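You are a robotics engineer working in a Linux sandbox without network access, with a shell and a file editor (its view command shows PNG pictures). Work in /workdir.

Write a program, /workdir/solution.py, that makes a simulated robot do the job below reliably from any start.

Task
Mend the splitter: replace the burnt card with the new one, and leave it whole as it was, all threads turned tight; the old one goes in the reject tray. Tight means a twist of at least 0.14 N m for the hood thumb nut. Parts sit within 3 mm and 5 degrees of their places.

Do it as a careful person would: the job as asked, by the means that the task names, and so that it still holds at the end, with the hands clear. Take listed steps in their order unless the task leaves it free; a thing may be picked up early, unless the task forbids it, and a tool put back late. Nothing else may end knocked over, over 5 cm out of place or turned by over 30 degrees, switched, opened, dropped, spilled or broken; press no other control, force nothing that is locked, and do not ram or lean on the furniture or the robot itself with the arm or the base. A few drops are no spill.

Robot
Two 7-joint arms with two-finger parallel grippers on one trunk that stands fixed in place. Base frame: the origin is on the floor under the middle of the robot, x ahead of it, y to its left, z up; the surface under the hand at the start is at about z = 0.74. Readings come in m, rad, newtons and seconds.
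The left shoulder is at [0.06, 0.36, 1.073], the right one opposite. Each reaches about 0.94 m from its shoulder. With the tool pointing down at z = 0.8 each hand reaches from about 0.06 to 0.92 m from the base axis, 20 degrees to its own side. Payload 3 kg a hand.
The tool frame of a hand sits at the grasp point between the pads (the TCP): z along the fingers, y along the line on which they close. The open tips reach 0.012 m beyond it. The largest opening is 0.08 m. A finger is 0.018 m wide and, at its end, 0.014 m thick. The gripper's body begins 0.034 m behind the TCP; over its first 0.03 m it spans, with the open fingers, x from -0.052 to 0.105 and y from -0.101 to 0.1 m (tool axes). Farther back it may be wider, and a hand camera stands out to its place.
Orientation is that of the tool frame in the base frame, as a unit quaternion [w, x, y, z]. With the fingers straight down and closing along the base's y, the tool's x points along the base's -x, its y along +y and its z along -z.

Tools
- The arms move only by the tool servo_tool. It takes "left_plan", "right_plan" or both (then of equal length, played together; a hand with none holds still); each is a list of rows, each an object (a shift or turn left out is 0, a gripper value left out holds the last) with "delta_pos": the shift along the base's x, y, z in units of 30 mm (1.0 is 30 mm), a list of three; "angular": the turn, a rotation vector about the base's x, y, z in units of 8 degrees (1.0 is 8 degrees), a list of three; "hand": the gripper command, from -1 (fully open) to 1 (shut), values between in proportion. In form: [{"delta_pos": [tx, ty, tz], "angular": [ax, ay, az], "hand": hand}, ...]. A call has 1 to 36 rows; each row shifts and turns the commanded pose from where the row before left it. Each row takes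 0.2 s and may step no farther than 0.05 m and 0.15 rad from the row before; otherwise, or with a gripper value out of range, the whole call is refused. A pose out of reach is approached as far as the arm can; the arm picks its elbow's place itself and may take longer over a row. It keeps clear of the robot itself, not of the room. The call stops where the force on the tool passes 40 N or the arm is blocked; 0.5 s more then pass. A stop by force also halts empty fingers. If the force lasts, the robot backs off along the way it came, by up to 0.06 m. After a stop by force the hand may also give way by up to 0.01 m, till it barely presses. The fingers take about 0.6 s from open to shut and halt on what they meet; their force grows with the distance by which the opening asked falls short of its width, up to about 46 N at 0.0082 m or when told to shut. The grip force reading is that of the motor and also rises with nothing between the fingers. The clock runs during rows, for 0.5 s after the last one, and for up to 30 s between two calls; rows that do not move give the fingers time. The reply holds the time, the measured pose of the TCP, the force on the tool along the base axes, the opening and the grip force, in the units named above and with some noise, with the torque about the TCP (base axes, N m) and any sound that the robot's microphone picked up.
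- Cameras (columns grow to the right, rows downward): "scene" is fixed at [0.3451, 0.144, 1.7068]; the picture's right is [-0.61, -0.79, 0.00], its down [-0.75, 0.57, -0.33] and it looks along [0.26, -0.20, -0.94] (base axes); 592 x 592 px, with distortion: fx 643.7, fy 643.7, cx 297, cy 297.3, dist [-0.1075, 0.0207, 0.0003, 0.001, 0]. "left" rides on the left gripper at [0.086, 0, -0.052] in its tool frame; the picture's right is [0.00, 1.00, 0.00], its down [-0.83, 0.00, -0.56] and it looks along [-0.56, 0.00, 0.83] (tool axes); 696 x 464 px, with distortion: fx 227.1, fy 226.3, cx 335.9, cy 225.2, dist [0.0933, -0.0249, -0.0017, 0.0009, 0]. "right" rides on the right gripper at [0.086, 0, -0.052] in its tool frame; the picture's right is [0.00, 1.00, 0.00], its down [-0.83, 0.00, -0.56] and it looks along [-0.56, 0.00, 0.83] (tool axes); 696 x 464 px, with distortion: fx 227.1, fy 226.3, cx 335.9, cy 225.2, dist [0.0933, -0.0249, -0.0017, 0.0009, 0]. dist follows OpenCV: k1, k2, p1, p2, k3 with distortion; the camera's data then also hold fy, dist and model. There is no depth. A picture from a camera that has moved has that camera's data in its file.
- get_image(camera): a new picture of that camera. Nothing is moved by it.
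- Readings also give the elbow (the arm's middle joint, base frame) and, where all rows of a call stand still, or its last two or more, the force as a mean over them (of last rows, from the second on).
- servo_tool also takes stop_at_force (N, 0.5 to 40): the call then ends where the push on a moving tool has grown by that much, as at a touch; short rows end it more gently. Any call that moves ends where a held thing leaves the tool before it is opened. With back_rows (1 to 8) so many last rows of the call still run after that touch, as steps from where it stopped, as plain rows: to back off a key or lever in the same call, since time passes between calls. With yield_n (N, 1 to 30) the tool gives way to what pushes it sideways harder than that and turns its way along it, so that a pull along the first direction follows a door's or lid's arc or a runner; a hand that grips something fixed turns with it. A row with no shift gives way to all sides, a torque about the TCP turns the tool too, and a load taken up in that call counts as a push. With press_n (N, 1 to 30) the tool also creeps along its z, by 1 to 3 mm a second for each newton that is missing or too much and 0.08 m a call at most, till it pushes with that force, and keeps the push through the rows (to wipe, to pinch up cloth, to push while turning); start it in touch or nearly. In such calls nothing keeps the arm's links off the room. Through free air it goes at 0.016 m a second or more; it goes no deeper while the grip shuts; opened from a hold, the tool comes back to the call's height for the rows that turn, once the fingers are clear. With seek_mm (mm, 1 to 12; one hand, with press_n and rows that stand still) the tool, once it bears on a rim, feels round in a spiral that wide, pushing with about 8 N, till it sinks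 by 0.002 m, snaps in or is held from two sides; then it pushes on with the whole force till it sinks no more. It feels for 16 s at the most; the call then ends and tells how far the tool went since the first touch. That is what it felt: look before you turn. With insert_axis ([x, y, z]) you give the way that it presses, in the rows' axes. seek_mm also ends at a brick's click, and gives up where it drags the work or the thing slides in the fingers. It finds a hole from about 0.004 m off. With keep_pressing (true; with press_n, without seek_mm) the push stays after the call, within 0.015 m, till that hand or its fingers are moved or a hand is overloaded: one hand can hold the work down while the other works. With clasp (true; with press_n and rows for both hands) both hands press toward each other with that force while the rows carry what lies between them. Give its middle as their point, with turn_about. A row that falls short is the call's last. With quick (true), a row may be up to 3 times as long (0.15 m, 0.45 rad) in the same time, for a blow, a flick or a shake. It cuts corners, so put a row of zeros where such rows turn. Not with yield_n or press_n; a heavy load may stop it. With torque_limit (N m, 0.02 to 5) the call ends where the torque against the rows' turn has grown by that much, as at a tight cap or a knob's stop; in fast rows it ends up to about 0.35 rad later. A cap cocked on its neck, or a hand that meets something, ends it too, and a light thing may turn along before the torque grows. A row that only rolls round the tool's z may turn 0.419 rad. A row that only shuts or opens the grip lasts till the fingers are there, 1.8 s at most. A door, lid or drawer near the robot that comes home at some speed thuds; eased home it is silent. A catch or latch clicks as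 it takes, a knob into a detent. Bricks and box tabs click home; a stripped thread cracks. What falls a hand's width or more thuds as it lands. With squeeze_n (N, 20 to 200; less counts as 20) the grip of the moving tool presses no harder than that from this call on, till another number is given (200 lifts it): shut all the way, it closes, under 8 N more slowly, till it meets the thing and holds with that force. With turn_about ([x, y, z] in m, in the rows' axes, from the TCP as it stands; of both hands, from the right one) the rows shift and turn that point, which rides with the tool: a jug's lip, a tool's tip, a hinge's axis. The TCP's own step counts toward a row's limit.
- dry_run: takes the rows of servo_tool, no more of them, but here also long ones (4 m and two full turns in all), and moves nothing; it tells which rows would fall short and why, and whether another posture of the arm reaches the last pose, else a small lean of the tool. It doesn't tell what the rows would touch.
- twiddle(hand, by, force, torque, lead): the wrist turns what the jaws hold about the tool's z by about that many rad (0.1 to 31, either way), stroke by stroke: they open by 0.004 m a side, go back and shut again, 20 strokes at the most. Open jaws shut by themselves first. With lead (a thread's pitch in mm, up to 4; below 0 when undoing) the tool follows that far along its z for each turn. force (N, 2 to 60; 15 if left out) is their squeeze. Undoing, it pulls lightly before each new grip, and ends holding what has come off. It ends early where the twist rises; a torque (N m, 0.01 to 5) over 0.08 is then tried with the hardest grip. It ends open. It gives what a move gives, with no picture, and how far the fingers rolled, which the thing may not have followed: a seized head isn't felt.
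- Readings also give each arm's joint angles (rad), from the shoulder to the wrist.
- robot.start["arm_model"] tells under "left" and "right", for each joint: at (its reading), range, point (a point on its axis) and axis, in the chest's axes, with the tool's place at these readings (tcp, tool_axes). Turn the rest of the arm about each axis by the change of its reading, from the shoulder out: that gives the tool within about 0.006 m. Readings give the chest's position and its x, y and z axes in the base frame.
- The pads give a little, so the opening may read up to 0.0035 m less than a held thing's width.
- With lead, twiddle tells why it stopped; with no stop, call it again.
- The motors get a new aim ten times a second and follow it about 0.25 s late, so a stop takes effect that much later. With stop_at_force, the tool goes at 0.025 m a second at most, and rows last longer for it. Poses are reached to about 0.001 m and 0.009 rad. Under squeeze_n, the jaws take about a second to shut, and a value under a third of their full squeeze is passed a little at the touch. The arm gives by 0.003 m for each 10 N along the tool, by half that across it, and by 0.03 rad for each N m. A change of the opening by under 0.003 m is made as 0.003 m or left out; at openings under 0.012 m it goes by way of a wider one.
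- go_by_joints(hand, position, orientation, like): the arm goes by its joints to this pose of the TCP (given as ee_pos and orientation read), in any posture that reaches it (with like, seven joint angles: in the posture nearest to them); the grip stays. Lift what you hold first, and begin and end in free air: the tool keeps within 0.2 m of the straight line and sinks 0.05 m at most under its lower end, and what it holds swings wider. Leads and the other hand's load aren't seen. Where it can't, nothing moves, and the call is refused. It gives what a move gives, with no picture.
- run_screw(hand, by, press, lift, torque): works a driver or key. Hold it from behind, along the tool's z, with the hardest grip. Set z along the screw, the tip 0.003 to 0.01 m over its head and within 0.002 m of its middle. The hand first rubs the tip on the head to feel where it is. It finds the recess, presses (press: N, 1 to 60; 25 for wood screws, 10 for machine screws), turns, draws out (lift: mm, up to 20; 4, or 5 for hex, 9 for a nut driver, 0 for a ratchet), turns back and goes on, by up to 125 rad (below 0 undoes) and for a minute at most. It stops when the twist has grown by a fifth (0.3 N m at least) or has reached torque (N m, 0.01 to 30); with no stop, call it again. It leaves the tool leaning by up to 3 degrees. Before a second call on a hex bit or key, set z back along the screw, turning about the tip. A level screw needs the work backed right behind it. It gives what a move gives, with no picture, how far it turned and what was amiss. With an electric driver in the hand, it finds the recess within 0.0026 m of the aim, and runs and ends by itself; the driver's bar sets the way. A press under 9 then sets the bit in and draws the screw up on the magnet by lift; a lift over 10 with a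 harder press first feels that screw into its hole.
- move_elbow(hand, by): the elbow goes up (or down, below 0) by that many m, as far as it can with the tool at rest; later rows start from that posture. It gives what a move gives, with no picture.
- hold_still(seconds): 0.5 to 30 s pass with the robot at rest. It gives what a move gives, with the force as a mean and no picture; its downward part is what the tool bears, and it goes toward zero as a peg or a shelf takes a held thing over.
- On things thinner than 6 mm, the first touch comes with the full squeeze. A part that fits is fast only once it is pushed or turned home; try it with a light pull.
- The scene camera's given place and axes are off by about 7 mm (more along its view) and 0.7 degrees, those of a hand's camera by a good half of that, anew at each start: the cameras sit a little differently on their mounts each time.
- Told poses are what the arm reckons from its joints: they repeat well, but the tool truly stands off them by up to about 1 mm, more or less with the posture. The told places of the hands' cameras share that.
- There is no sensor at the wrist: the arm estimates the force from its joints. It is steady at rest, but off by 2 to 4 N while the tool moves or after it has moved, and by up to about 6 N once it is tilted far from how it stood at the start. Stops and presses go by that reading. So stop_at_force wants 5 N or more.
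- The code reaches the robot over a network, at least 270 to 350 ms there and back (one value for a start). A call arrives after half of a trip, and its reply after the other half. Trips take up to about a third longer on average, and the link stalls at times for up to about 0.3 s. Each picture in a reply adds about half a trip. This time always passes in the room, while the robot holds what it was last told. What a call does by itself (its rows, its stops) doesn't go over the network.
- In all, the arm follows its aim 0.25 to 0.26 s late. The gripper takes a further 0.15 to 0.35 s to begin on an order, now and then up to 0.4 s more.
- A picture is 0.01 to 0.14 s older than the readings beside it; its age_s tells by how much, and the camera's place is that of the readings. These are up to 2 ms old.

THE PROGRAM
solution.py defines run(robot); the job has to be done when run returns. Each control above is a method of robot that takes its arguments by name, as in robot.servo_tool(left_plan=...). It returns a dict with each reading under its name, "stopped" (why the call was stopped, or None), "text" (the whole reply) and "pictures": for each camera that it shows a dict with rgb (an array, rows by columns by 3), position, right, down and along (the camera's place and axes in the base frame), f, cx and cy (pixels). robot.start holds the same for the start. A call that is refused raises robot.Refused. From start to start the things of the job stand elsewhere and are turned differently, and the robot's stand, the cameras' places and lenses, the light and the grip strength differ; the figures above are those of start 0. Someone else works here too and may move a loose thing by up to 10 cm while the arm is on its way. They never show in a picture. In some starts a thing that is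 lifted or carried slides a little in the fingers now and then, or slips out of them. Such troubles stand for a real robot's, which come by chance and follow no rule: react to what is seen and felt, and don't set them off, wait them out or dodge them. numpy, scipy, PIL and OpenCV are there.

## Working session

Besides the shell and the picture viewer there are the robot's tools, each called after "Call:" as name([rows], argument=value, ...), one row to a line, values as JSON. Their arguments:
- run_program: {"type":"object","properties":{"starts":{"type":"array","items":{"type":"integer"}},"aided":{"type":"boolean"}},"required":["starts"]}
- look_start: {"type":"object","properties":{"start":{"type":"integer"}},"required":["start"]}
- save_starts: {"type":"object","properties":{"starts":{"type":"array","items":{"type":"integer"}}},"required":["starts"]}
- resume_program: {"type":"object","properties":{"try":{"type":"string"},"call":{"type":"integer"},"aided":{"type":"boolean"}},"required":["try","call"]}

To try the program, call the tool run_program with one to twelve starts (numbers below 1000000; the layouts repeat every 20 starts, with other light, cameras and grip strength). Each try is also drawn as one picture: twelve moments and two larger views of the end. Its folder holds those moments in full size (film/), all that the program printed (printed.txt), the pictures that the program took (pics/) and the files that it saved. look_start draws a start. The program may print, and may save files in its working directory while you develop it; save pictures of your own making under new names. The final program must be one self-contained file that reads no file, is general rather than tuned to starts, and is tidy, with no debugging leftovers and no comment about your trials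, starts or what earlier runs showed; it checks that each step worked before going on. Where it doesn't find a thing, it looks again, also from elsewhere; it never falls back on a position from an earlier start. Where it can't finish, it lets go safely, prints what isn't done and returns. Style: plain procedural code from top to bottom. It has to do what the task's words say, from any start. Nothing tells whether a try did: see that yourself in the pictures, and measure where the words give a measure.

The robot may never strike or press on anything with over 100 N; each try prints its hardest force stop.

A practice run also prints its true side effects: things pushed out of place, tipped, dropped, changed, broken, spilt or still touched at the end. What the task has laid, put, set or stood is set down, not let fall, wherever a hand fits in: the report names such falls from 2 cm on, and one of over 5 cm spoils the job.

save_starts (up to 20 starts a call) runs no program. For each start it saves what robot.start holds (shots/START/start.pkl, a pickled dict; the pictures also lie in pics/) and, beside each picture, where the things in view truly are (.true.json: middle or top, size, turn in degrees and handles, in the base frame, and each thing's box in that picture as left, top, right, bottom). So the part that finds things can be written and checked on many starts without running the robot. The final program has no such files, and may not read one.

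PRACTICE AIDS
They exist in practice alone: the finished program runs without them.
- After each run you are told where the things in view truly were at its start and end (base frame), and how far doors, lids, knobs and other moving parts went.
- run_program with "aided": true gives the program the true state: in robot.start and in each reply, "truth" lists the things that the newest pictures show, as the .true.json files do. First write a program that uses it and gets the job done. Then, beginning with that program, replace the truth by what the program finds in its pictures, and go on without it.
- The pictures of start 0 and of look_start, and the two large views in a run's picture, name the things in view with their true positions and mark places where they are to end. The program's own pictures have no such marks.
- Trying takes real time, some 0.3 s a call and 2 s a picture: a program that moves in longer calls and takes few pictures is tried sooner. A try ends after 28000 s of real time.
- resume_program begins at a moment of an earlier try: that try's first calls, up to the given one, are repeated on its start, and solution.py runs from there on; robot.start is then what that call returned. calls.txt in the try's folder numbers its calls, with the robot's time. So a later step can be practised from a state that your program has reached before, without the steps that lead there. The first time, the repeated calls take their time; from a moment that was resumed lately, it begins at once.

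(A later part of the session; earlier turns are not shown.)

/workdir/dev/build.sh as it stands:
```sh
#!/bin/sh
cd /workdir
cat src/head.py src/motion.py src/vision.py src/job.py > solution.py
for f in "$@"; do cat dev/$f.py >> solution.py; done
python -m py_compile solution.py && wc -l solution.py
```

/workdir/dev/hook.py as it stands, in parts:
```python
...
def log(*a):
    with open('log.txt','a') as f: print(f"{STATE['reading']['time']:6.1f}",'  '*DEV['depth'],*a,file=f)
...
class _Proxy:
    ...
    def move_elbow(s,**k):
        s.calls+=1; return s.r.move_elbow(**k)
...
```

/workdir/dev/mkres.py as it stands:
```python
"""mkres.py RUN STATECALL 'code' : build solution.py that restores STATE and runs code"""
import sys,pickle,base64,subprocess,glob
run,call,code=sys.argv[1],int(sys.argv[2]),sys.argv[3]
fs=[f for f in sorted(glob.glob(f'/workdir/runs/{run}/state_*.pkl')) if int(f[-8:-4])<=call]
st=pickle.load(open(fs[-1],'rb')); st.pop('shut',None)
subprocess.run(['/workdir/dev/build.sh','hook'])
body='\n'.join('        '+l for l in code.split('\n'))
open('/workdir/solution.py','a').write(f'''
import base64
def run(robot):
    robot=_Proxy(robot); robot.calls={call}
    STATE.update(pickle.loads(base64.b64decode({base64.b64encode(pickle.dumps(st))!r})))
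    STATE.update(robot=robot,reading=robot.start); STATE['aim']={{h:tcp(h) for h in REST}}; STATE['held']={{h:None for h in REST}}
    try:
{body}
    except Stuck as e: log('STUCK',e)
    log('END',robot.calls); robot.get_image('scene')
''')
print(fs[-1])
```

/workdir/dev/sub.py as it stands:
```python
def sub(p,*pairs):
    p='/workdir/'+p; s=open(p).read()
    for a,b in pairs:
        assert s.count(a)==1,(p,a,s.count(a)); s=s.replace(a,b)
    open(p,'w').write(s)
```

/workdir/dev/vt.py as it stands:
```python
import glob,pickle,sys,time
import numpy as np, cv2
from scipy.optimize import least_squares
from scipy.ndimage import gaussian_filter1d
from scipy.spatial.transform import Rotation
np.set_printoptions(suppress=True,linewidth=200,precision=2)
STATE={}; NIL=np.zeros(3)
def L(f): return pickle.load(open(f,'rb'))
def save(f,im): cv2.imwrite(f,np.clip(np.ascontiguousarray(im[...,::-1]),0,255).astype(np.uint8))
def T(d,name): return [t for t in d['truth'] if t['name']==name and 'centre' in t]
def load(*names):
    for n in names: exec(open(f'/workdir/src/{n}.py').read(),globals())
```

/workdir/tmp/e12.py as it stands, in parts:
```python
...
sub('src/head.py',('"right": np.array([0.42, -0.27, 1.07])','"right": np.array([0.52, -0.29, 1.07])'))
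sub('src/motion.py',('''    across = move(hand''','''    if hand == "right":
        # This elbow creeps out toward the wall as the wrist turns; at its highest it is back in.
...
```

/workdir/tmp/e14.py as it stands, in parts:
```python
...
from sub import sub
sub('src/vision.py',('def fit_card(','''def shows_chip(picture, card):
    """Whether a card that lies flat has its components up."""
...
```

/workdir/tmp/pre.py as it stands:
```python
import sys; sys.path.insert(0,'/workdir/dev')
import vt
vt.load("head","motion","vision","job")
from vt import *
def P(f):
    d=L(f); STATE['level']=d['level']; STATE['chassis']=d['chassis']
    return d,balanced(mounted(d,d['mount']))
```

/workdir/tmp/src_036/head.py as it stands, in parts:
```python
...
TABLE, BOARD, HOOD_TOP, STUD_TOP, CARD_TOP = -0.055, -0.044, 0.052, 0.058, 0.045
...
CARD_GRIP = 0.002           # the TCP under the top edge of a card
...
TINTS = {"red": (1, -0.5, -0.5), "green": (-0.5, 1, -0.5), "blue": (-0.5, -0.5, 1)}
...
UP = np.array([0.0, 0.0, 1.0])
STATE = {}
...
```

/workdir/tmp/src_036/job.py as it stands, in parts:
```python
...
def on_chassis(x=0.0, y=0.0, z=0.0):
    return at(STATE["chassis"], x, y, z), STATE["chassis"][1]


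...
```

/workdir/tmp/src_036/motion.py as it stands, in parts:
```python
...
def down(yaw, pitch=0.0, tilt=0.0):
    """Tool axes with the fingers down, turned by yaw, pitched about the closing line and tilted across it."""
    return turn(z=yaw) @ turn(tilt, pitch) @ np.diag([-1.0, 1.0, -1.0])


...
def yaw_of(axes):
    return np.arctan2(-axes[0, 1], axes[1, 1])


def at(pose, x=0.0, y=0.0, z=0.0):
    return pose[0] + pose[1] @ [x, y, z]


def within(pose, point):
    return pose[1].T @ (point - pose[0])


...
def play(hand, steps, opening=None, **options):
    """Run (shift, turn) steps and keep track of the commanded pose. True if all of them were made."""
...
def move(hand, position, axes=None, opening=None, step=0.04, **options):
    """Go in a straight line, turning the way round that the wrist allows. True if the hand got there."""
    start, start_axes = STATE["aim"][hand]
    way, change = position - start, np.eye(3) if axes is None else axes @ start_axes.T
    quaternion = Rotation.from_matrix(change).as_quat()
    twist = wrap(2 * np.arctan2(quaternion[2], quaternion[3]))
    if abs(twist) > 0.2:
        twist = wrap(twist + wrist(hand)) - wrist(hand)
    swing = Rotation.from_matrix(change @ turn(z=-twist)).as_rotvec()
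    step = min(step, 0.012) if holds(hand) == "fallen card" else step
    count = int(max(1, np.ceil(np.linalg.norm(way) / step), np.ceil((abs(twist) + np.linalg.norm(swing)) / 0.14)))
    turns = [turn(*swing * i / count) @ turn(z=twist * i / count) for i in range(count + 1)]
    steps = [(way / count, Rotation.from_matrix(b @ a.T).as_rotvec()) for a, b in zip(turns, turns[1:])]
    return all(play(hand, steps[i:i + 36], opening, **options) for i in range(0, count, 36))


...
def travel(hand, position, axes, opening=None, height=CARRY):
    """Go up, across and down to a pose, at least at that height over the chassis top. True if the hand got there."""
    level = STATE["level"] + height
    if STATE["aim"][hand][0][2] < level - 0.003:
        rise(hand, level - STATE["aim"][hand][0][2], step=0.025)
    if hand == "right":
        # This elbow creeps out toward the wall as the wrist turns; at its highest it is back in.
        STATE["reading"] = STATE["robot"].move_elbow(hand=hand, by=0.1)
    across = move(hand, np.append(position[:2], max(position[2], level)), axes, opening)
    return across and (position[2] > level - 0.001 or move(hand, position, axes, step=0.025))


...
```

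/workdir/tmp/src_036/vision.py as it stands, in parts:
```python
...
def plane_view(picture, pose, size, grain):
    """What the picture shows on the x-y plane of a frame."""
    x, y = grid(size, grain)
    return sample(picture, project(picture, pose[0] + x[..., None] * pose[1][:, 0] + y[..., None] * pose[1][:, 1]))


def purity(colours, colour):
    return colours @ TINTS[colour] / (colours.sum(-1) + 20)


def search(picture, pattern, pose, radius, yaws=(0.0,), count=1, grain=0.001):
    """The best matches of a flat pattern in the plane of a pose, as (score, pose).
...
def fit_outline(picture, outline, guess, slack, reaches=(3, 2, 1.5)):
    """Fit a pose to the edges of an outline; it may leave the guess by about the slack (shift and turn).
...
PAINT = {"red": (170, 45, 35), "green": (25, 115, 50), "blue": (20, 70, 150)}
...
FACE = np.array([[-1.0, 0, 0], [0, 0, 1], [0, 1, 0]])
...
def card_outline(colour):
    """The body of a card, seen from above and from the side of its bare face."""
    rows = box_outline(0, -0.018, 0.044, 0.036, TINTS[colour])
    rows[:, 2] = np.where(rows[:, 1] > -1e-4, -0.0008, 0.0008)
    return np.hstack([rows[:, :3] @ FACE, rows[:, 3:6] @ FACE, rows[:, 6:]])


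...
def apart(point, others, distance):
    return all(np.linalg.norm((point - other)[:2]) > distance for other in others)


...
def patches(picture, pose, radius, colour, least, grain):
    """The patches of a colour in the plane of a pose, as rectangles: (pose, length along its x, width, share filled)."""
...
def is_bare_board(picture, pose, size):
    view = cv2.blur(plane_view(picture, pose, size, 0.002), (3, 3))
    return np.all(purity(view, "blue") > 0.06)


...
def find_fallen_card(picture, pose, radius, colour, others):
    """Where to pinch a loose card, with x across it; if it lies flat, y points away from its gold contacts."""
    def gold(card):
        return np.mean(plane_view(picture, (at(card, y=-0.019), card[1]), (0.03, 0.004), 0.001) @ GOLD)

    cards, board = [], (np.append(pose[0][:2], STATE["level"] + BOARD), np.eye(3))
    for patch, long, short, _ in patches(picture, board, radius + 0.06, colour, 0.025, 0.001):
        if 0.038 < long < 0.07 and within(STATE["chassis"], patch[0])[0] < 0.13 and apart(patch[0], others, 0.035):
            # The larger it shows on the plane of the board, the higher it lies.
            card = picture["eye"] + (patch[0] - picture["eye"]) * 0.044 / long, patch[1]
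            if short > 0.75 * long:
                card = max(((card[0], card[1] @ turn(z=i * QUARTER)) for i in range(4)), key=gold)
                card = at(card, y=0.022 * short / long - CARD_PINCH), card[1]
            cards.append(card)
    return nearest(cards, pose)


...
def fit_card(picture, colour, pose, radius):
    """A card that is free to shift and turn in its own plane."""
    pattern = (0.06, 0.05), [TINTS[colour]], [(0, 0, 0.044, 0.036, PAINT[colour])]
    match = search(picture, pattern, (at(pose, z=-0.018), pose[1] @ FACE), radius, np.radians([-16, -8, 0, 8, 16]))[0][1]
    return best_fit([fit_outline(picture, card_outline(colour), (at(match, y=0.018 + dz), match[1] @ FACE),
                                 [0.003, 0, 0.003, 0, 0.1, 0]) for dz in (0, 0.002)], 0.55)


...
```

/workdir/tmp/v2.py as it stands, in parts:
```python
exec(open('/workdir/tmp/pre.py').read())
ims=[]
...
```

View /workdir/tmp/a.png

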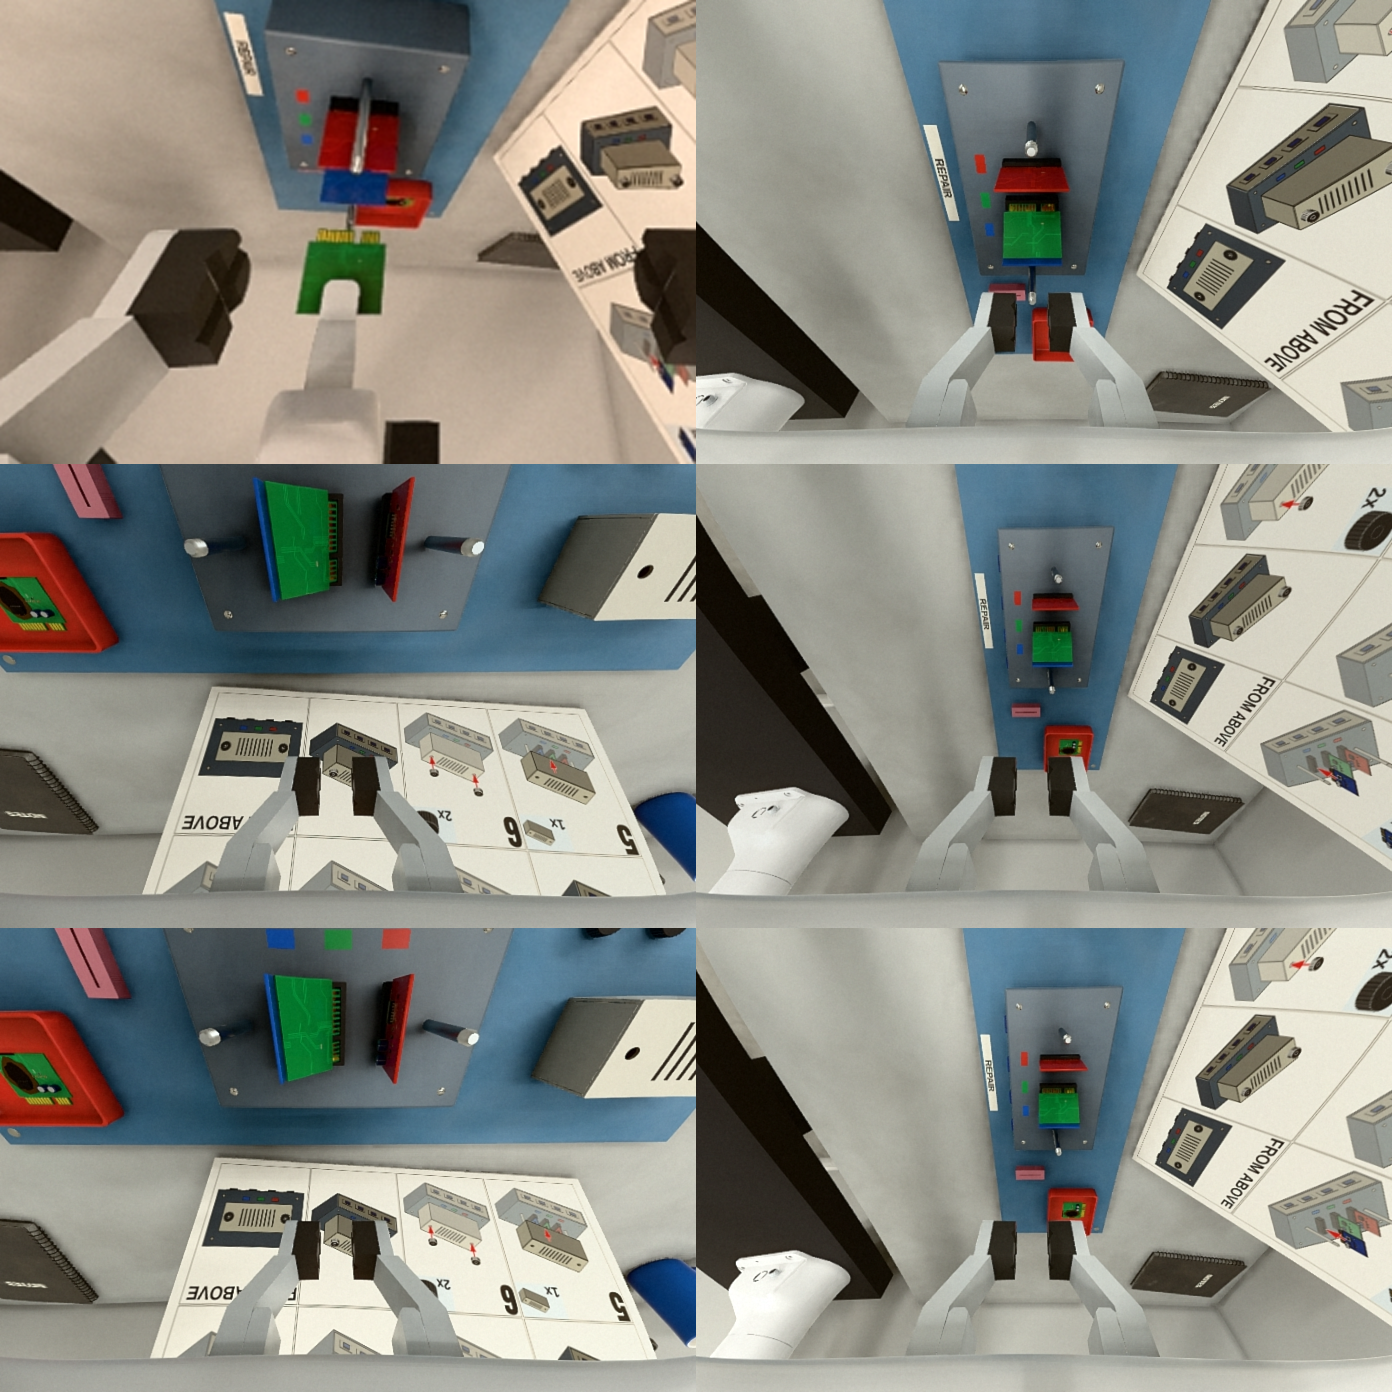

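```bash
cd /workdir && cat > tmp/v3.py <<'E'
exec(open('/workdir/tmp/pre.py').read())
import re
# all aim_card pictures of recent runs
cases=[]
for lg in sorted(glob.glob('runs/02[1-9]_start*/log.txt')+glob.glob('runs/03*_start*/log.txt')):
    Ls=open(lg).read().split('\n')
    for i,l in enumerate(Ls):
        if '> aim_card' in l:
            for m in Ls[i+1:i+6]:
                k=re.search(r'pic (\d+) call \d+ left',m)
                if k: cases.append(lg.replace('log.txt',f'snap_{int(k.group(1)):03d}.pkl')); break
pickle.dump(cases,open('tmp/aimcases.pkl','wb'))
print(len(cases))
for f in cases:
    d,p=P(f); hand=d['tools']['right']
    tr=[t for t in d['truth'] or [] if t['name']=='card' and 'centre' in t and abs(t['centre'][2]-hand[0][2])<0.04]
    pose=(hand[0]+UP*CARD_GRIP,hand[1]@down(0).T)
    pattern = (0.06, 0.05), [TINTS['green']], [(0, 0, 0.044, 0.036, PAINT['green'])]
    sc,match = search(p, pattern, (at(pose, z=-0.018), pose[1] @ FACE), 0.015, np.radians([-16, -8, 0, 8, 16]))[0]
    fits=[fit_outline(p, card_outline('green'), (at(match, y=0.018 + dz), match[1] @ FACE),[0.003, 0, 0.003, 0, 0.1, 0]) for dz in (0,0.002,0.004,0.006)]
    z=tr[0]['centre'][2]+0.0205 if tr else np.nan
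    print(f[5:17],f"{sc:.2f} s{(at(match,y=0.018)[2]-z)*1000:5.1f}",*[f"{s:.2f}:{(q[0][2]-z)*1000:5.1f}" for s,q,_ in fits])
E
python tmp/v3.py
```

```text
43
021_start1/s 0.68 s -5.7 0.59: -8.3 0.86: -0.5 0.86: -0.5 0.86: -0.4
021_start17/ 0.68 s -4.8 0.59: -6.8 0.88:  0.2 0.88:  0.2 0.88:  0.2
021_start23/ 0.69 s -4.1 0.64: -5.6 0.62: -5.6 0.78:  1.8 0.78:  1.9
021_start27/ 0.69 s -4.9 0.59: -7.2 0.75: -0.2 0.75: -0.2 0.75: -0.2
021_start28/ 0.68 s -3.9 0.64: -6.5 0.84:  1.1 0.84:  1.1 0.84:  1.1
021_start29/ 0.71 s -4.4 0.61: -6.9 0.61: -6.7 0.84:  1.2 0.83:  1.3
021_start30/ 0.70 s -4.1 0.58: -6.7 0.86:  1.0 0.86:  1.1 0.86:  1.1
021_start31/ 0.70 s -3.5 0.62: -6.1 0.86:  1.3 0.86:  1.4 0.86:  1.4
021_start36/ 0.69 s -4.0 0.62: -7.3 0.81:  0.6 0.81:  0.6 0.81:  0.6
021_start38/ 0.68 s -4.8 0.53: -6.9 0.86:  0.2 0.86:  0.2 0.86:  0.2
021_start4/s 0.69 s -4.2 0.61: -5.4 0.61: -5.4 0.88:  1.7 0.88:  1.7
021_start45/ 0.71 s -6.4 0.61: -7.0 0.62: -7.0 0.86: -0.2 0.86: -0.2
022_start101 0.74 s -4.1 0.61: -7.2 0.86: -0.3 0.86: -0.3 0.86: -0.3
022_start102 0.70 s -3.5 0.55: -5.7 0.80:  1.7 0.86:  2.1 0.84:  2.1
022_start103 0.71 s -5.3 0.55: -7.1 0.55: -7.0 0.88:  0.3 0.88:  0.3
022_start104 0.69 s -5.9 0.59: -6.3 0.59: -6.3 0.83:  0.6 0.84:  0.5
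022_start105 0.70 s -6.1 0.59: -6.9 0.59: -6.9 0.81:  0.0 0.81:  0.0
022_start106 0.71 s -3.1 0.64: -6.4 0.89:  1.6 0.89:  1.6 0.89:  1.6
022_start107 0.70 s -3.7 0.62: -6.1 0.86:  1.5 0.86:  1.6 0.86:  1.5
022_start108 0.71 s -3.9 0.59: -5.7 0.88:  1.3 0.88:  1.3 0.88:  1.3
022_start109 0.70 s -3.3 0.47: -6.0 0.83:  1.9 0.83:  1.9 0.83:  1.9
022_start110 0.68 s -3.3 0.64: -5.1 0.64: -5.1 0.75:  1.6 0.75:  1.6
022_start111 0.70 s -3.5 0.62: -6.4 0.86:  1.2 0.86:  1.2 0.86:  1.2
022_start112 0.70 s -5.3 0.62: -6.9 0.61: -6.8 0.88:  1.0 0.88:  1.0
023_start122 0.69 s -3.4 0.61: -7.3 0.86:  0.9 0.86:  0.9 0.86:  0.9
023_start123 0.67 s -4.0 0.64: -6.1 0.81:  1.4 0.81:  1.4 0.81:  1.4
023_start124 0.69 s -4.5 0.59: -5.9 0.61: -5.8 0.78:  1.1 0.78:  1.1
023_start125 0.74 s -3.6 0.55: -8.3 0.86:  0.7 0.86:  0.7 0.86:  0.7
023_start126 0.70 s -5.4 0.66: -6.7 0.66: -6.7 0.88:  0.6 0.88:  0.6
026_start102 0.70 s -2.6 0.61: -5.7 0.83:  1.7 0.81:  1.7 0.81:  1.8
031_start102 0.70 s -3.2 0.53: -6.0 0.84:  1.2 0.84:  1.3 0.84:  1.3
036_start121 0.70 s -3.8 0.61: -5.9 0.61: -5.9 0.86:  1.3 0.88:  1.3
036_start147 0.73 s -4.0 0.64: -6.5 0.88:  1.2 0.88:  1.3 0.88:  1.3
036_start148 0.70 s -4.8 0.58: -6.4 0.56: -6.3 0.88:  1.1 0.88:  1.1
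036_start149 0.75 s -1.8 0.88:  0.7 0.88:  0.7 0.88:  0.7 0.88:  0.7
036_start150 0.70 s -2.8 0.64: -5.8 0.86:  1.5 0.84:  1.5 0.84:  1.5
036_start151 0.70 s -4.4 0.59: -7.2 0.88:  0.4 0.88:  0.4 0.88:  0.4
036_start152 0.69 s -5.2 0.55: -7.3 0.88: -0.0 0.88:  0.0 0.88:  0.0
036_start153 0.69 s -3.9 0.58: -6.2 0.88:  1.4 0.88:  1.4 0.88:  1.5
036_start154 0.72 s -5.7 0.58: -6.8 0.58: -6.8 0.80:  0.4 0.81:  0.4
036_start155 0.70 s -5.1 0.61: -5.9 0.61: -5.9 0.81:  1.2 0.81:  1.2
036_start156 0.69 s -3.4 0.62: -6.1 0.81:  1.8 0.83:  1.9 0.83:  1.8
036_start157 0.71 s -4.2 0.61: -6.6 0.88:  0.5 0.88:  0.5 0.88:  0.5
```

```bash
cd /workdir && sed -n '360,376p' runs/036_start148/calls.txt | cut -c1-200; cat > tmp/v4.py <<'E'
exec(open('/workdir/tmp/pre.py').read())
for i in range(52,59):
    d=L(f'runs/036_start148/snap_{i:03d}.pkl'); print(i,d['tools']['right'][0],np.degrees(yaw_of(d['tools']['right'][1])))
E
python tmp/v4.py; ls runs/036_start148 | grep -v -e snap -e state
```

```text
360 636.1 s servo_tool
361 636.4 s get_image
362 637.6 s move_elbow
363 639.4 s servo_tool
364 640.6 s servo_tool
365 640.9 s get_image
366 642.2 s move_elbow
367 646.3 s servo_tool
368 647.7 s servo_tool
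369 648.0 s get_image
370 649.3 s move_elbow
371 652.3 s servo_tool
372 654.2 s servo_tool
373 654.5 s get_image
374 656.3 s move_elbow
375 658.1 s servo_tool
376 659.3 s servo_tool
52 [0.59 0.12 1.01] -90.32410464969581
53 [0.69 0.13 0.91] 0.00022918380560252378
54 [0.57 0.13 1.01] -0.11436268148414115
55 [0.57 0.24 1.01] -0.3437733019918863
56 [0.57 0.01 1.01] -0.34377227069157507
57 [0.46 0.13 1.01] 0.11424683320596692
58 [0.59 0.13 1.01] -89.91987570018676
calls.txt
film
film.png
log.txt
pics
printed.txt
solution.py
```

```bash
cd /workdir && python - <<'E'
import sys; sys.path.insert(0,'dev')
from sub import sub
sub('src/vision.py',("for dz in (0, 0.002)], 0.55)","for dz in (0, 0.003, 0.006)], 0.65)"),
('''    view = cv2.blur(plane_view(picture, pose, size, 0.002), (3, 3))
    return np.all(purity(view, "blue") > 0.06)''','''    """Whether the area is blue all over, with nothing dark on it."""
    view = cv2.blur(plane_view(picture, pose, size, 0.002), (3, 3))
    return np.all(purity(view, "blue") > 0.06) and np.all(view.sum(-1) > 0.4 * np.median(view.sum(-1)))'''))
E
cat > tmp/v5.py <<'E'
exec(open('/workdir/tmp/pre.py').read())
import re
cases=L('tmp/aimcases.pkl'); out=[]
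for f in cases:
    d,p=P(f); hand=d['tools']['right']
    a=fit_card(p,'green',(hand[0]+UP*CARD_GRIP,hand[1]@down(0).T),0.015); b=fit_card(p,'red',on_chassis(0,0.03,CARD_TOP),0.008)
    out.append([a[0],b[0],*(within(STATE['chassis'],b[1][0])*1000)])
out=np.array(out); print(out.min(0),out.max(0))
res=[]
for lg in sorted(glob.glob('runs/02[1-3]_start*/log.txt')+glob.glob('runs/036_start*/log.txt')):
    Ls=open(lg).read().split('\n'); n=0; row=[]
    for i,l in enumerate(Ls):
        if '> free_spot' in l:
            k=next(re.search(r'pic (\d+) call',m) for m in Ls[i+1:i+6] if ' pic ' in m)
            d,p=P(lg.replace('log.txt',f'snap_{int(k.group(1)):03d}.pkl'))
            v=cv2.blur(plane_view(p,on_chassis(-0.05,0.175,BOARD),(0.085,0.07),0.002),(3,3)).sum(-1)
            w=cv2.blur(plane_view(p,on_chassis(0.04,0.225,BOARD),(0.1,0.18),0.002),(3,3)).sum(-1)
            row+=[v.min()/np.median(v),w.min()/np.median(w)]
    res.append(row[:6])
res=np.array([r for r in res if len(r)==6]); print(len(res),np.percentile(res,[0,10,50,90,100],axis=0))
E
python tmp/v5.py
python dev/mkres.py 036_start148 369 "def show(t):
    r=STATE['reading']; log(t,r['right_elbow'],r['right_joint angles'],_extra(r))
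show('start'); log(STATE['model']['right']['range'])
for i in range(3):
    STATE['reading']=robot.move_elbow(hand='right',by=0.1); show('up')
p=tcp('right')[0]
for i in range(1,4):
    move('right',p+[0,-0.08*i,0]); show('mv')
    STATE['reading']=robot.move_elbow(hand='right',by=0.1); show('up')
"
```

```text
[ 0.75  0.73 -2.23 30.   43.52] [ 0.89  0.95  1.54 30.   46.33]
17 [[0.92 0.77 0.05 0.77 0.02 0.54]
 [0.93 0.81 0.05 0.81 0.03 0.62]
 [0.96 0.87 0.07 0.87 0.07 0.85]
 [0.97 0.89 0.11 0.89 0.1  0.88]
 [0.98 0.92 0.93 0.92 0.14 0.91]]
1251 solution.py
/workdir/runs/036_start148/state_0369.pkl
```

Call:
resume_program(try="036_start148", call=369, aided=true)

```text
start 148: the program ran to its end; ended at 663 s after 10 calls; force stops 0; side effects: none; picture: runs/037_start148/film.png
truly, at the start (base frame, m): card hood middle [0.615, 0.12, 0.821], turned -90.0 degrees; card middle [0.58, -0.043, 0.777], turned -90.0 degrees; hood thumb nut middle [0.615, 0.176, 0.852], turned -90.0 degrees; hood thumb nut middle [0.615, 0.064, 0.852], turned -90.0 degrees; reject tray top [0.655, -0.135, 0.755], turned -90.0 degrees; reject tray middle [0.655, -0.135, 0.762], turned -90.0 degrees; splitter chassis middle [0.613, 0.12, 0.802], turned -90.0 degrees; repair board middle [0.625, 0.12, 0.751], turned -90.0 degrees; splitter leaflet middle [0.863, 0.182, 0.873], turned -94.0 degrees
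truly, at the end (base frame, m): card hood middle [0.633, 0.356, 0.777], turned -90.0 degrees; card middle [0.614, 0.147, 0.819], turned -90.0 degrees; card middle [0.614, 0.104, 0.817], turned -90.0 degrees; card middle [0.614, 0.087, 0.819], turned -90.0 degrees; hood thumb nut middle [0.564, 0.284, 0.756], turned 103.0 degrees; hood thumb nut middle [0.563, 0.326, 0.756], turned 110.0 degrees; burnt card middle [0.663, -0.135, 0.759], turned -179.0 degrees; reject tray top [0.655, -0.135, 0.755], turned -90.0 degrees; splitter chassis middle [0.613, 0.12, 0.802], turned -90.0 degrees; repair board middle [0.625, 0.12, 0.751], turned -90.0 degrees; reject tray middle [0.655, -0.135, 0.762], turned -90.0 degrees; splitter leaflet middle [0.863, 0.182, 0.873], turned -94.0 degrees
```

```bash
cd /workdir && cut -c1-300 runs/037_start148/log.txt
```

```text
 648.0  start [0.2739, -0.1221, 1.1361] [0.578, 1.358, 1.527, 0.48, -1.431, 1.74, 1.07] ['taken']
 648.0  [[-2.86234, 2.86234], [-1.72788, 1.72788], [-2.86234, 2.86234], [0.10472, 3.03687], [-2.86234, 2.86234], [-0.57596, 3.12414], [-3.64774, 2.07694]]
 649.2  up [0.2739, -0.1221, 1.1361] [0.578, 1.358, 1.527, 0.48, -1.431, 1.74, 1.07] ['right hand out of reach, approached as far as the arm can: row 1']
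 650.4  up [0.2739, -0.1221, 1.1361] [0.578, 1.358, 1.527, 0.48, -1.431, 1.74, 1.07] ['right hand out of reach, approached as far as the arm can: row 1']
 651.5  up [0.2739, -0.1221, 1.1361] [0.578, 1.358, 1.527, 0.48, -1.431, 1.74, 1.07] ['right hand out of reach, approached as far as the arm can: row 1']
 653.7  mv [0.357, -0.256, 1.16] [0.073, 1.285, 1.541, 1.189, -1.292, 1.651, 1.272] []
 655.8  up [0.2929, -0.219, 1.2541] [0.351, 0.775, 0.682, 1.25, -0.475, 1.278, 1.03] []
 658.0  mv [0.2739, -0.2739, 1.304] [0.143, 0.576, 0.716, 1.58, -0.401, 1.141, 0.955] []
 659.8  up [0.23, -0.2289, 1.3189] [0.6, 0.464, 0.14, 1.597, -0.068, 1.087, 0.763] ['right hand out of reach, approached as far as the arm can: row 1']
 661.1  mv [0.207, -0.2661, 1.3491] [0.511, 0.307, 0.12, 1.831, -0.04, 1.005, 0.653] []
 662.2  up [0.207, -0.2661, 1.3491] [0.513, 0.309, 0.12, 1.829, -0.042, 1.007, 0.654] ['right hand out of reach, approached as far as the arm can: row 1']
 662.2  END 378
 662.2  pic 1 call 379 scene  hood[633, 356, 777]y-90t0 card[614, 147, 819]y-90t0 card[614, 104, 817]y-90t42 card[614, 87, 819]y-90t0 nut[564, 284, 756]y103t0 nut[563, 326, 756]y110t0 BURNT[663, -135, 759]y-179t90 chassis[613, 120, 802]y-90t0 tray[655, -135, 762]y-90t0 leaflet[863, 182, 873]y-94t0
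```

```bash
cd /workdir && python - <<'E'
import sys; sys.path.insert(0,'dev')
from sub import sub
sub('src/motion.py',('''    return all(play(hand, steps[i:i + 36], opening, **options) for i in range(0, count, 36))
''','''    # On a long way the right elbow swings out toward the wall; raised before every short leg, it stays in.
    tuck = hand == "right" and (np.linalg.norm(way[:2]) > 0.05 or abs(twist) > 0.5)
    rows = min(36, int(np.ceil(count * 0.12 / max(np.linalg.norm(way), 0.12)))) if tuck else 36
    for first in range(0, count, rows):
        if tuck:
            STATE["reading"] = STATE["robot"].move_elbow(hand=hand, by=0.1)
        if not play(hand, steps[first:first + rows], opening, **options):
            return False
    return True
'''),('''    if hand == "right":
        # This elbow creeps out toward the wall as the wrist turns; at its highest it is back in.
        STATE["reading"] = STATE["robot"].move_elbow(hand=hand, by=0.1)
''',''))
E
cat > tmp/v6.py <<'E'
exec(open('/workdir/tmp/pre.py').read())
for f in [f'runs/036_start148/snap_{i:03d}.pkl' for i in (40,41,42,43,44,45,46,47)]+[f'runs/036_start152/snap_{i:03d}.pkl' for i in (41,42,44,46,48)]:
    d,p=P(f); t=[t for t in d['truth'] if t['name']=='card' and 'centre' in t and t['tilt']>5]
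    c=np.array(t[0]['centre']) if t else on_chassis()[0]
    board=(np.append(c[:2],STATE['level']+BOARD),np.eye(3))
    print(f[5:],(within(STATE['chassis'],c)*1000).round(), 'eye',(within(STATE['chassis'],p['eye'])*1000).round())
    for patch,long,short,sh in patches(p,board,0.12,'green',0.025,0.001):
        if long>0.03: print('    ',f'{long:.3f} {short:.3f} {sh:.2f}',(within(STATE['chassis'],p['eye']+(patch[0]-p['eye'])*0.044/long)*1000).round(),round(np.degrees(yaw_of(patch[1]))))
E
python tmp/v6.py
```

```text
036_start148/snap_040.pkl [ -0. -17.  21.] eye [  1.  87. 167.]
     0.079 0.076 0.86 [ 0.  3. 49.] 90
036_start148/snap_041.pkl [ -0. -17.  21.] eye [ -7.   2. 166.]
     0.074 0.050 0.87 [  1. -13.  41.] 179
036_start148/snap_042.pkl [ -0. -17.  21.] eye [-127.    1.  265.]
     0.079 0.043 0.74 [-35.  -9.  93.] 180
036_start148/snap_043.pkl [ -0. -17.  21.] eye [-127.  121.  265.]
     0.087 0.059 0.68 [-44.  32. 108.] 113
036_start148/snap_044.pkl [ -0. -17.  21.] eye [-127. -118.  265.]
     0.076 0.027 0.64 [-32. -40.  85.] 7
036_start148/snap_045.pkl [ -0. -17.  21.] eye [-238.    1.  265.]
     0.103 0.044 0.64 [-107.   -7.  133.] 178
036_start148/snap_046.pkl [ -0. -17.  21.] eye [-20.  88. 265.]
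     0.063 0.058 0.87 [-1. -2. 49.] 180
036_start148/snap_047.pkl [ -0. -17.  21.] eye [-16.  -1. 167.]
     0.075 0.049 0.86 [  0. -13.  43.] 179
036_start152/snap_041.pkl [  -4. -128.  -38.] eye [-28.  21. 160.]
     0.038 0.007 0.90 [  60. -286.  -76.] 180
     0.052 0.048 0.82 [  -5. -115.  -13.] 117
036_start152/snap_042.pkl [  -4. -128.  -38.] eye [ -10. -132.  162.]
     0.038 0.011 0.86 [  55. -259.  -77.] 180
     0.048 0.044 0.91 [  -3. -129.  -27.] 31
036_start152/snap_044.pkl [  -1. -126.  -38.] eye [ -15. -133.  162.]
     0.037 0.009 0.92 [  58. -261.  -83.] 180
     0.048 0.044 0.90 [  -0. -128.  -26.] 27
036_start152/snap_046.pkl [  -1. -126.  -38.] eye [ -12. -131.  162.]
     0.037 0.009 0.91 [  57. -262.  -83.] 180
     0.047 0.045 0.75 [   0. -128.  -31.] 25
036_start152/snap_048.pkl [-198.  -38.  -53.] eye [-207.  -34.  159.]
     0.045 0.045 0.91 [-198.  -37.  -41.] 113
```

```bash
cd /workdir && python - <<'E'
import sys; sys.path.insert(0,'dev')
from sub import sub
sub('src/vision.py',('''        if 0.038 < long < 0.07 and within(STATE["chassis"], patch[0])[0] < 0.13 and apart(patch[0], others, 0.035):
            # The larger it shows on the plane of the board, the higher it lies.
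            card = picture["eye"] + (patch[0] - picture["eye"]) * 0.044 / long, patch[1]
            if short''','''        # The larger it shows on the plane of the board, the higher it lies.
        card = picture["eye"] + (patch[0] - picture["eye"]) * 0.044 / max(long, 0.001), patch[1]
        x, _, height = within(STATE["chassis"], card[0])
        if long > 0.038 and x < 0.13 and height < 0.06 and apart(patch[0], others, 0.035):
            if short'''))
E
python dev/mkres.py 036_start148 277 "STATE['lost at']=np.array([0.6144,0.1211,0.9077])
burnt=np.array([0.6566,-0.1343,0.7628])
recover_card('green',[burnt])
seat_card('green',burnt)
withdraw('right')"
```

```text
1257 solution.py
/workdir/runs/036_start148/state_0268.pkl
```

Call:
resume_program(try="036_start148", call=277, aided=true)

```text
start 148: the program ran to its end; ended at 703 s after 112 calls; force stops 1, the hardest at 40 N; side effects: none; picture: runs/038_start148/film.png
truly, at the start (base frame, m): card hood middle [0.615, 0.12, 0.821], turned -90.0 degrees; card middle [0.58, -0.043, 0.777], turned -90.0 degrees; hood thumb nut middle [0.615, 0.176, 0.852], turned -90.0 degrees; hood thumb nut middle [0.615, 0.064, 0.852], turned -90.0 degrees; reject tray top [0.655, -0.135, 0.755], turned -90.0 degrees; reject tray middle [0.655, -0.135, 0.762], turned -90.0 degrees; splitter chassis middle [0.613, 0.12, 0.802], turned -90.0 degrees; repair board middle [0.625, 0.12, 0.751], turned -90.0 degrees; splitter leaflet middle [0.863, 0.182, 0.873], turned -94.0 degrees
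truly, at the end (base frame, m): card hood middle [0.633, 0.356, 0.777], turned -90.0 degrees; card middle [0.614, 0.147, 0.819], turned -90.0 degrees; card middle [0.614, 0.117, 0.819], turned -90.0 degrees; card middle [0.614, 0.087, 0.819], turned -90.0 degrees; hood thumb nut middle [0.564, 0.284, 0.756], turned 103.0 degrees; hood thumb nut middle [0.563, 0.326, 0.756], turned 110.0 degrees; burnt card middle [0.663, -0.135, 0.759], turned -179.0 degrees; reject tray top [0.655, -0.135, 0.755], turned -90.0 degrees; splitter chassis middle [0.613, 0.12, 0.802], turned -90.0 degrees; repair board middle [0.625, 0.12, 0.751], turned -90.0 degrees; splitter leaflet middle [0.863, 0.182, 0.873], turned -94.0 degrees; reject tray middle [0.655, -0.135, 0.762], turned -90.0 degrees
```

```bash
cd /workdir && grep -v '= grip' runs/038_start148/log.txt | cut -c1-220
```

```text
 499.7  > recover_card green [[ 656.6 -134.3  762.8]] call 277
 509.6    pic 1 call 281 right [0.346, -0.2652, 1.2] hood[633, 356, 777]y-90t0 card[614, 147, 819]y-90t0 card[614, 104, 817]y-90t42 card[614, 87, 819]y-90t0 nut[564, 284, 756]y103t0 nut[563, 326, 756]y110t0 chassis[613, 
 509.6    = fit_card green 0.0060 -> None 
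 509.6    > pinch_card right green [[ 656.6 -134.3  762.8]] [614.4 121.1 754.8] [0, 180, 90, 270] call 281
 520.2      pic 2 call 285 right [0.3191, -0.174, 1.1432] BURNT[663, -135, 759]y-179t90
 520.2      = seek right -> [614.7 107.6 836. ]r[  0.    0.  179.2] 
 521.8      pic 3 call 287 right [0.3191, -0.174, 1.1432]
 521.8      > pick_up right fallen card [614.7 106.9 799.8] 0.0760 [-1.5708, 1.5708] 0 call 287
 534.4        EV r p=[614.2 104.6 824.6]r[ 24.4  24.3 -87.7] F=[-2.0, 5.7, 1.9] Mz=-0.14 w=0.0756 g=0.1 {'stop_at_force': 12} ["stopped in row 3 (right hand): the force on the tool changed by as much as was asked; the co
 534.4        = lower right -> False r p=[614.2 104.6 824.6]r[ 24.4  24.3 -87.7] F=[-2.0, 5.7, 1.9] Mz=-0.14 w=0.0756 g=0.1
 537.3        = touch right 0.0350 -> True r p=[613.9 104.7 824.6]r[ 24.5  24.5 -87.4] F=[-1.2, 5.8, 1.3] Mz=-0.05 w=0.0756 g=0.1
 544.3        = held_fast right -> True r p=[614.3 103.7 826.2]r[ 24.7  24.4 -87.4] F=[-0.8, 2.2, 0.4] Mz=-0.12 w=0.0437 g=20.1
 545.7      < pick_up -> None r p=[614.1 103.5 826.3]r[ 24.7  24.6 -87.3] F=[-0.7, 4.3, 0.2] Mz=-0.09 w=0.0756 g=0.0
 553.7      pic 4 call 305 right [0.32, -0.187, 1.1691] card[614, 104, 816]y-90t42 nut[563, 325, 756]y110t0
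 553.7      = seek right -> [614.1 105.8 836.1]r[0. 0. 0.] 
 555.4      pic 5 call 307 right [0.3191, -0.187, 1.1689]
 555.4      > pick_up right fallen card [614.1 104.9 799.8] 0.0760 [-1.5708, 1.5708] 1 call 307
 567.3        = lower right -> True r p=[613.5 102.6 819.4]r[ 13.5  13.4 -89.6] F=[-1.1, 1.3, -0.1] Mz=0.01 w=0.0756 g=0.2
 570.9        FULL ['stopped in row 3 (right hand): the force on the tool passed its limit at 40 N (the readings are from after the stop); the commanded pose is now the measured one']
 570.9        EV r p=[614.6 102.6 809.7]r[ 13.5  13.4 -89.7] F=[-1.3, -1.3, -0.1] Mz=-0.13 w=0.0756 g=0.1 {'stop_at_force': 6} ['stopped in row 3 (right hand): the force on the tool passed its limit at 40 N (the readings
 572.3        = touch right 0.0350 -> True r p=[615.  102.7 809.6]r[ 13.5  13.4 -89.7] F=[-0.9, -0.9, 0.3] Mz=-0.13 w=0.0756 g=0.1
 577.5        = held_fast right -> False r p=[614.2 102.6 814.8]r[ 13.5  13.4 -89.7] F=[-0.1, -1.3, -0.3] Mz=-0.09 w=0.0433 g=20.6
 579.0      < pick_up -> 0.3000 r p=[614.1 102.5 834.5]r[ 13.5  13.4 -89.7] F=[-2.2, 0.1, -0.9] Mz=-0.12 w=0.0433 g=20.6
 579.0    < pinch_card -> False r p=[614.1 102.5 834.5]r[ 13.5  13.4 -89.7] F=[-2.2, 0.1, -0.9] Mz=-0.12 w=0.0433 g=20.6
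 598.1    = touch right 0.0500 -> True r p=[413.6  91.1 752.5]r[  0.1  -0.  -90.5] F=[-0.9, 0.0, 0.0] Mz=-0.01 w=0.0433 g=20.3
 601.3    = set_down right 0.0600 -> None r p=[413.7  90.7 772.7]r[  0.3   0.1 -90.6] F=[-2.2, -0.1, -1.2] Mz=-0.07 w=0.0602 g=0.1
 610.1    ELBOW right [0.13, -0.428, 1.3848] [ 483.3 -157.1 1012. ]r[  0.1  -0.5 -31.1]
 610.1    EV r p=[ 483.3 -157.1 1012. ]r[  0.1  -0.5 -31.1] F=[-0.8, -0.1, -0.6] Mz=0.13 w=0.08 g=0.1 {} ['the right forearm leant on something, up to 96 N', 'stopped in row 4 (right hand): the arm was blocked (forearm o
 610.1    > pinch_card left green [[ 656.6 -134.3  762.8]] [414.   91.4 740.8] [0] call 335
 613.7      pic 6 call 338 left [0.146, 0.2571, 1.371] card[414, 83, 742]y14t92
 613.7      = seek left -> [412.6  87.  752.8]r[  -0.    -0.  -176.8] 
 615.4      pic 7 call 340 left [0.146, 0.2571, 1.371]
 615.4      > pick_up left fallen card [412.6  87.  752.8] 0.0540 . 0 call 340
 626.1        = lower left -> True l p=[412.2  87.  773.1]r[ -0.1   0.1 -86.7] F=[-0.7, 0.9, 1.0] Mz=0.19 w=0.0538 g=0.1
 630.9        = touch left 0.0350 -> True l p=[412.8  87.4 752.3]r[ -0.1   0.  -86.7] F=[0.7, 0.8, 0.8] Mz=0.01 w=0.0538 g=0.1
 635.9        = held_fast left -> False l p=[412.8  86.7 757.6]r[ -0.1   0.  -86.7] F=[-0.1, 1.8, 1.0] Mz=-0.09 w=0.0426 g=19.8
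 637.3      < pick_up -> 0 l p=[412.4  86.7 777.2]r[ -0.1   0.  -86.7] F=[-0.3, 1.1, -0.5] Mz=-0.05 w=0.0426 g=19.2
 637.3    < pinch_card -> True l p=[412.4  86.7 777.2]r[ -0.1   0.  -86.7] F=[-0.3, 1.1, -0.5] Mz=-0.05 w=0.0426 g=19.2
 637.3    > hand_over True call 351
 655.6      = lower right -> True r p=[499.3 151.8 971.9]r[-0.3  0.1 26.8] F=[-2.8, -0.5, 2.1] Mz=0.02 w=0.0203 g=0.1
 665.3    < hand_over -> None l p=[ 419.9  339.8 1071.7]r[0.1 0.  0.3] F=[0.2, -0.3, 2.8] Mz=0.06 w=0.08 g=0.1
 665.3  < recover_card -> None r p=[499.1 152.3 972. ]r[-0.3  0.1 26.8] F=[-2.4, -0.4, -0.2] Mz=-0.24 w=0.0008 g=41.8
 665.3  > seat_card green [ 656.6 -134.3  762.8] call 364
 665.3    > push_card green [0. 0. 0.] call 364
 669.6      pic 8 call 368 right [0.233, -0.1371, 1.2369] card[614, 118, 887]y-70t0(in r [ 1.1 -2.9 21. ])
 669.6      = seek right -> [614.2 120.6 795.8]r[-0.   0.  -0.2] 
 671.6      > aim_card green call 369
 676.3        pic 9 call 372 left [0.2182, 0.4481, 1.3451] card[613, 118, 887]y-90t0(in r [ 1.  -2.6 20.9])
 676.3        = fit_card green 0.0150 -> 0.88:[612.7 120.7 908.6]r[-0.2  0.1 -0.1] 
 676.3        = fit_card red 0.0080 -> 0.95:[614.  150.6 840.3]r[-0.  -0.2 -0.2] 
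 676.3      < aim_card -> [615.2 120.6 840.1]r[-0.  -0.  -0.2] r p=[614.  120.7 907.9]r[-0.2  0.1 -0.1] F=[-2.2, -0.3, 0.1] Mz=0.11 w=0.0008 g=42.0
 682.1      = lower right -> True r p=[614.5 120.8 851.1]r[ 0.1 -0.2 -0.1] F=[-2.7, 0.2, 0.3] Mz=-0.18 w=0.0008 g=41.6
 685.7      = touch right 0.0130 -> True r p=[615.  120.8 845.7]r[ 0.  -0.1 -0.1] F=[-2.0, -0.8, -0.1] Mz=0.0 w=0.0008 g=42.2
 688.9      EV r p=[615.3 119.9 839.6]r[-0.2  0.2 -0.3] F=[-3.3, -0.3, 2.2] Mz=0.1 w=0.0008 g=42.3 {'press_n': 28, 'seek_mm': 2} ['the right tool went since the first touch: [0.0, -0.001, -0.0063]', 'heard: snap', 'stopp
 692.4    < push_card -> True r p=[616.2 120.4 864.9]r[-0.2  0.1 -0.3] F=[-2.1, 0.5, -0.9] Mz=-0.2 w=0.0139 g=0.0
 692.4  < seat_card -> None r p=[616.2 120.4 864.9]r[-0.2  0.1 -0.3] F=[-2.1, 0.5, -0.9] Mz=-0.2 w=0.0139 g=0.0
 702.4  ELBOW right [0.072, -0.4062, 1.3961] [ 519.5 -290.2 1069.1]r[0.2 0.1 0.1]
 702.4  END 388
 702.4  pic 10 call 389 scene  card[614, 117, 819]y-90t0
```

```bash
cd /workdir && sed -n '/^32[0-9] /,/^336 /p' runs/038_start148/calls.txt | head -20; python dev/mkres.py 038_start148 327 "def show(t):
    r=STATE['reading']; log(t,r['right_elbow'],r['right_joint angles'],_fmt(tcp('right')),_extra(r))
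show('start'); grip('right',0.06); rise('right',0.14); show('risen')
def tuck():
    r=STATE['reading']; q=np.array(r['right_joint angles'])
    like=[q[0]+q[2],q[1],0,q[3],0,q[5],q[6]]
    STATE['reading']=robot.r.go_by_joints(hand='right',position=list(r['right_ee_pos']),orientation=list(r['right_orientation']),like=[float(x) for x in like]); show('tuck')
tuck()
for i in range(3):
    roll('right',0.5,step=0.14); show('roll')
tuck()
roll('right',-1.5); show('fast roll')
tuck()
roll('right',0.8); show('fast roll')
STATE['reading']=robot.move_elbow(hand='right',by=0.1); show('up')
STATE['reading']=robot.move_elbow(hand='right',by=0.01); show('up')
tuck()
"
```

```text
320 579.0 s servo_tool
321 581.2 s servo_tool
322 582.3 s move_elbow
323 585.3 s servo_tool
324 586.4 s move_elbow
325 588.4 s servo_tool
326 591.2 s servo_tool
327 596.6 s servo_tool
328 598.1 s servo_tool
329 599.5 s servo_tool
330 601.3 s servo_tool
331 603.3 s servo_tool
332 604.4 s move_elbow
333 606.0 s servo_tool
334 607.5 s move_elbow
335 610.1 s servo_tool
336 612.5 s servo_tool
1257 solution.py
/workdir/runs/038_start148/state_0307.pkl
```

Call:
resume_program(try="038_start148", call=330, aided=true)

```text
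start 148: the program ran to its end; ended at 628 s after 14 calls; force stops 0; side effects: none; picture: runs/039_start148/film.png
truly, at the start (base frame, m): card hood middle [0.615, 0.12, 0.821], turned -90.0 degrees; card middle [0.58, -0.043, 0.777], turned -90.0 degrees; hood thumb nut middle [0.615, 0.176, 0.852], turned -90.0 degrees; hood thumb nut middle [0.615, 0.064, 0.852], turned -90.0 degrees; reject tray top [0.655, -0.135, 0.755], turned -90.0 degrees; reject tray middle [0.655, -0.135, 0.762], turned -90.0 degrees; splitter chassis middle [0.613, 0.12, 0.802], turned -90.0 degrees; repair board middle [0.625, 0.12, 0.751], turned -90.0 degrees; splitter leaflet middle [0.863, 0.182, 0.873], turned -94.0 degrees
truly, at the end (base frame, m): card hood middle [0.633, 0.356, 0.777], turned -90.0 degrees; card middle [0.615, 0.147, 0.819], turned -90.0 degrees; card middle [0.604, 0.119, 0.803], turned 82.0 degrees; card middle [0.412, 0.082, 0.744], turned 96.0 degrees; hood thumb nut middle [0.564, 0.284, 0.756], turned 103.0 degrees; hood thumb nut middle [0.563, 0.326, 0.756], turned 110.0 degrees; burnt card middle [0.663, -0.135, 0.759], turned -179.0 degrees; reject tray top [0.655, -0.135, 0.755], turned -90.0 degrees; splitter chassis middle [0.613, 0.12, 0.802], turned -90.0 degrees; repair board middle [0.625, 0.12, 0.751], turned -90.0 degrees; reject tray middle [0.655, -0.135, 0.762], turned -90.0 degrees
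```

```bash
cd /workdir && grep -v '= grip' runs/039_start148/log.txt | cut -c1-260
```

```text
 607.1  start [0.0849, -0.0849, 1.247] [1.688, 0.81, -0.759, 2.033, 0.916, 0.688, 1.899] [413.3  91.  772.6]r[ -0.5   0.1 -90.6] []
 609.8  risen [0.0519, -0.1392, 1.3128] [1.946, 0.597, -1.1, 2.084, 0.703, 0.897, 2.023] [413.7  90.9 913.5]r[ -0.4   0.3 -90.6] []
 610.8  tuck [0.0521, -0.138, 1.313] [1.944, 0.599, -1.098, 2.082, 0.702, 0.901, 2.023] [413.4  91.  913.2]r[ -0.5   0.1 -90.6] []
 612.6  roll [0.0662, -0.15, 1.323] [1.885, 0.536, -1.026, 2.093, 0.627, 0.859, 1.564] [413.6  90.9 913.5]r[ -0.1   0.5 -61.8] []
 614.4  roll [0.0819, -0.1621, 1.3321] [1.801, 0.473, -0.929, 2.1, 0.527, 0.824, 1.126] [413.3  91.  913.2]r[ -0.3   0.3 -33.1] []
 616.2  roll [0.0931, -0.1712, 1.3369] [1.728, 0.433, -0.848, 2.105, 0.452, 0.803, 0.677] [413.3  90.9 913.3]r[-0.3  0.3 -4.4] []
 618.2  tuck [0.1488, -0.214, 1.3521] [1.136, 0.298, -0.234, 2.121, 0.103, 0.742, 0.913] [413.2  91.4 913.5]r[-0.3  0.5 -4.4] []
 620.5  fast roll [0.0669, -0.1499, 1.3229] [1.876, 0.532, -1.016, 2.089, 0.616, 0.864, 2.066] [413.2  91.2 913. ]r[ -0.8   0.4 -90.1] []
 621.5  tuck [0.0669, -0.1499, 1.3229] [1.876, 0.532, -1.016, 2.089, 0.613, 0.862, 2.066] [413.2  91.1 913.1]r[ -0.6   0.3 -90.1] []
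 622.9  fast roll [0.092, -0.169, 1.3361] [1.735, 0.44, -0.857, 2.1, 0.464, 0.812, 1.354] [413.1  91.8 913.5]r[ -0.6   0.4 -43.7] []
 624.6  up [0.1391, -0.2058, 1.3501] [1.274, 0.312, -0.377, 2.117, 0.171, 0.75, 1.562] [413.5  91.2 913.1]r[ -0.6   0.4 -44.3] ['right hand out of reach, approached as far as the arm can: row 1']
 625.7  up [0.1391, -0.2058, 1.3501] [1.276, 0.312, -0.377, 2.117, 0.173, 0.752, 1.56] [413.3  91.4 913.1]r[ -0.6   0.5 -44.3] []
 627.2  tuck [0.16, -0.222, 1.352] [0.981, 0.291, -0.077, 2.121, 0.037, 0.742, 1.653] [413.1  91.4 912.8]r[ -0.6   0.4 -44.3] []
 627.2  END 336
 627.2  pic 1 call 337 scene  hood[633, 356, 777]y-90t0 card[615, 147, 819]y-90t0 card[604, 119, 803]y82t92 card[412, 82, 744]y96t90 nut[564, 284, 756]y103t0 nut[563, 326, 756]y110t0 BURNT[663, -135, 759]y-179t90 chassis[613, 120, 802]y-90t0 tray[655, -135, 76
```

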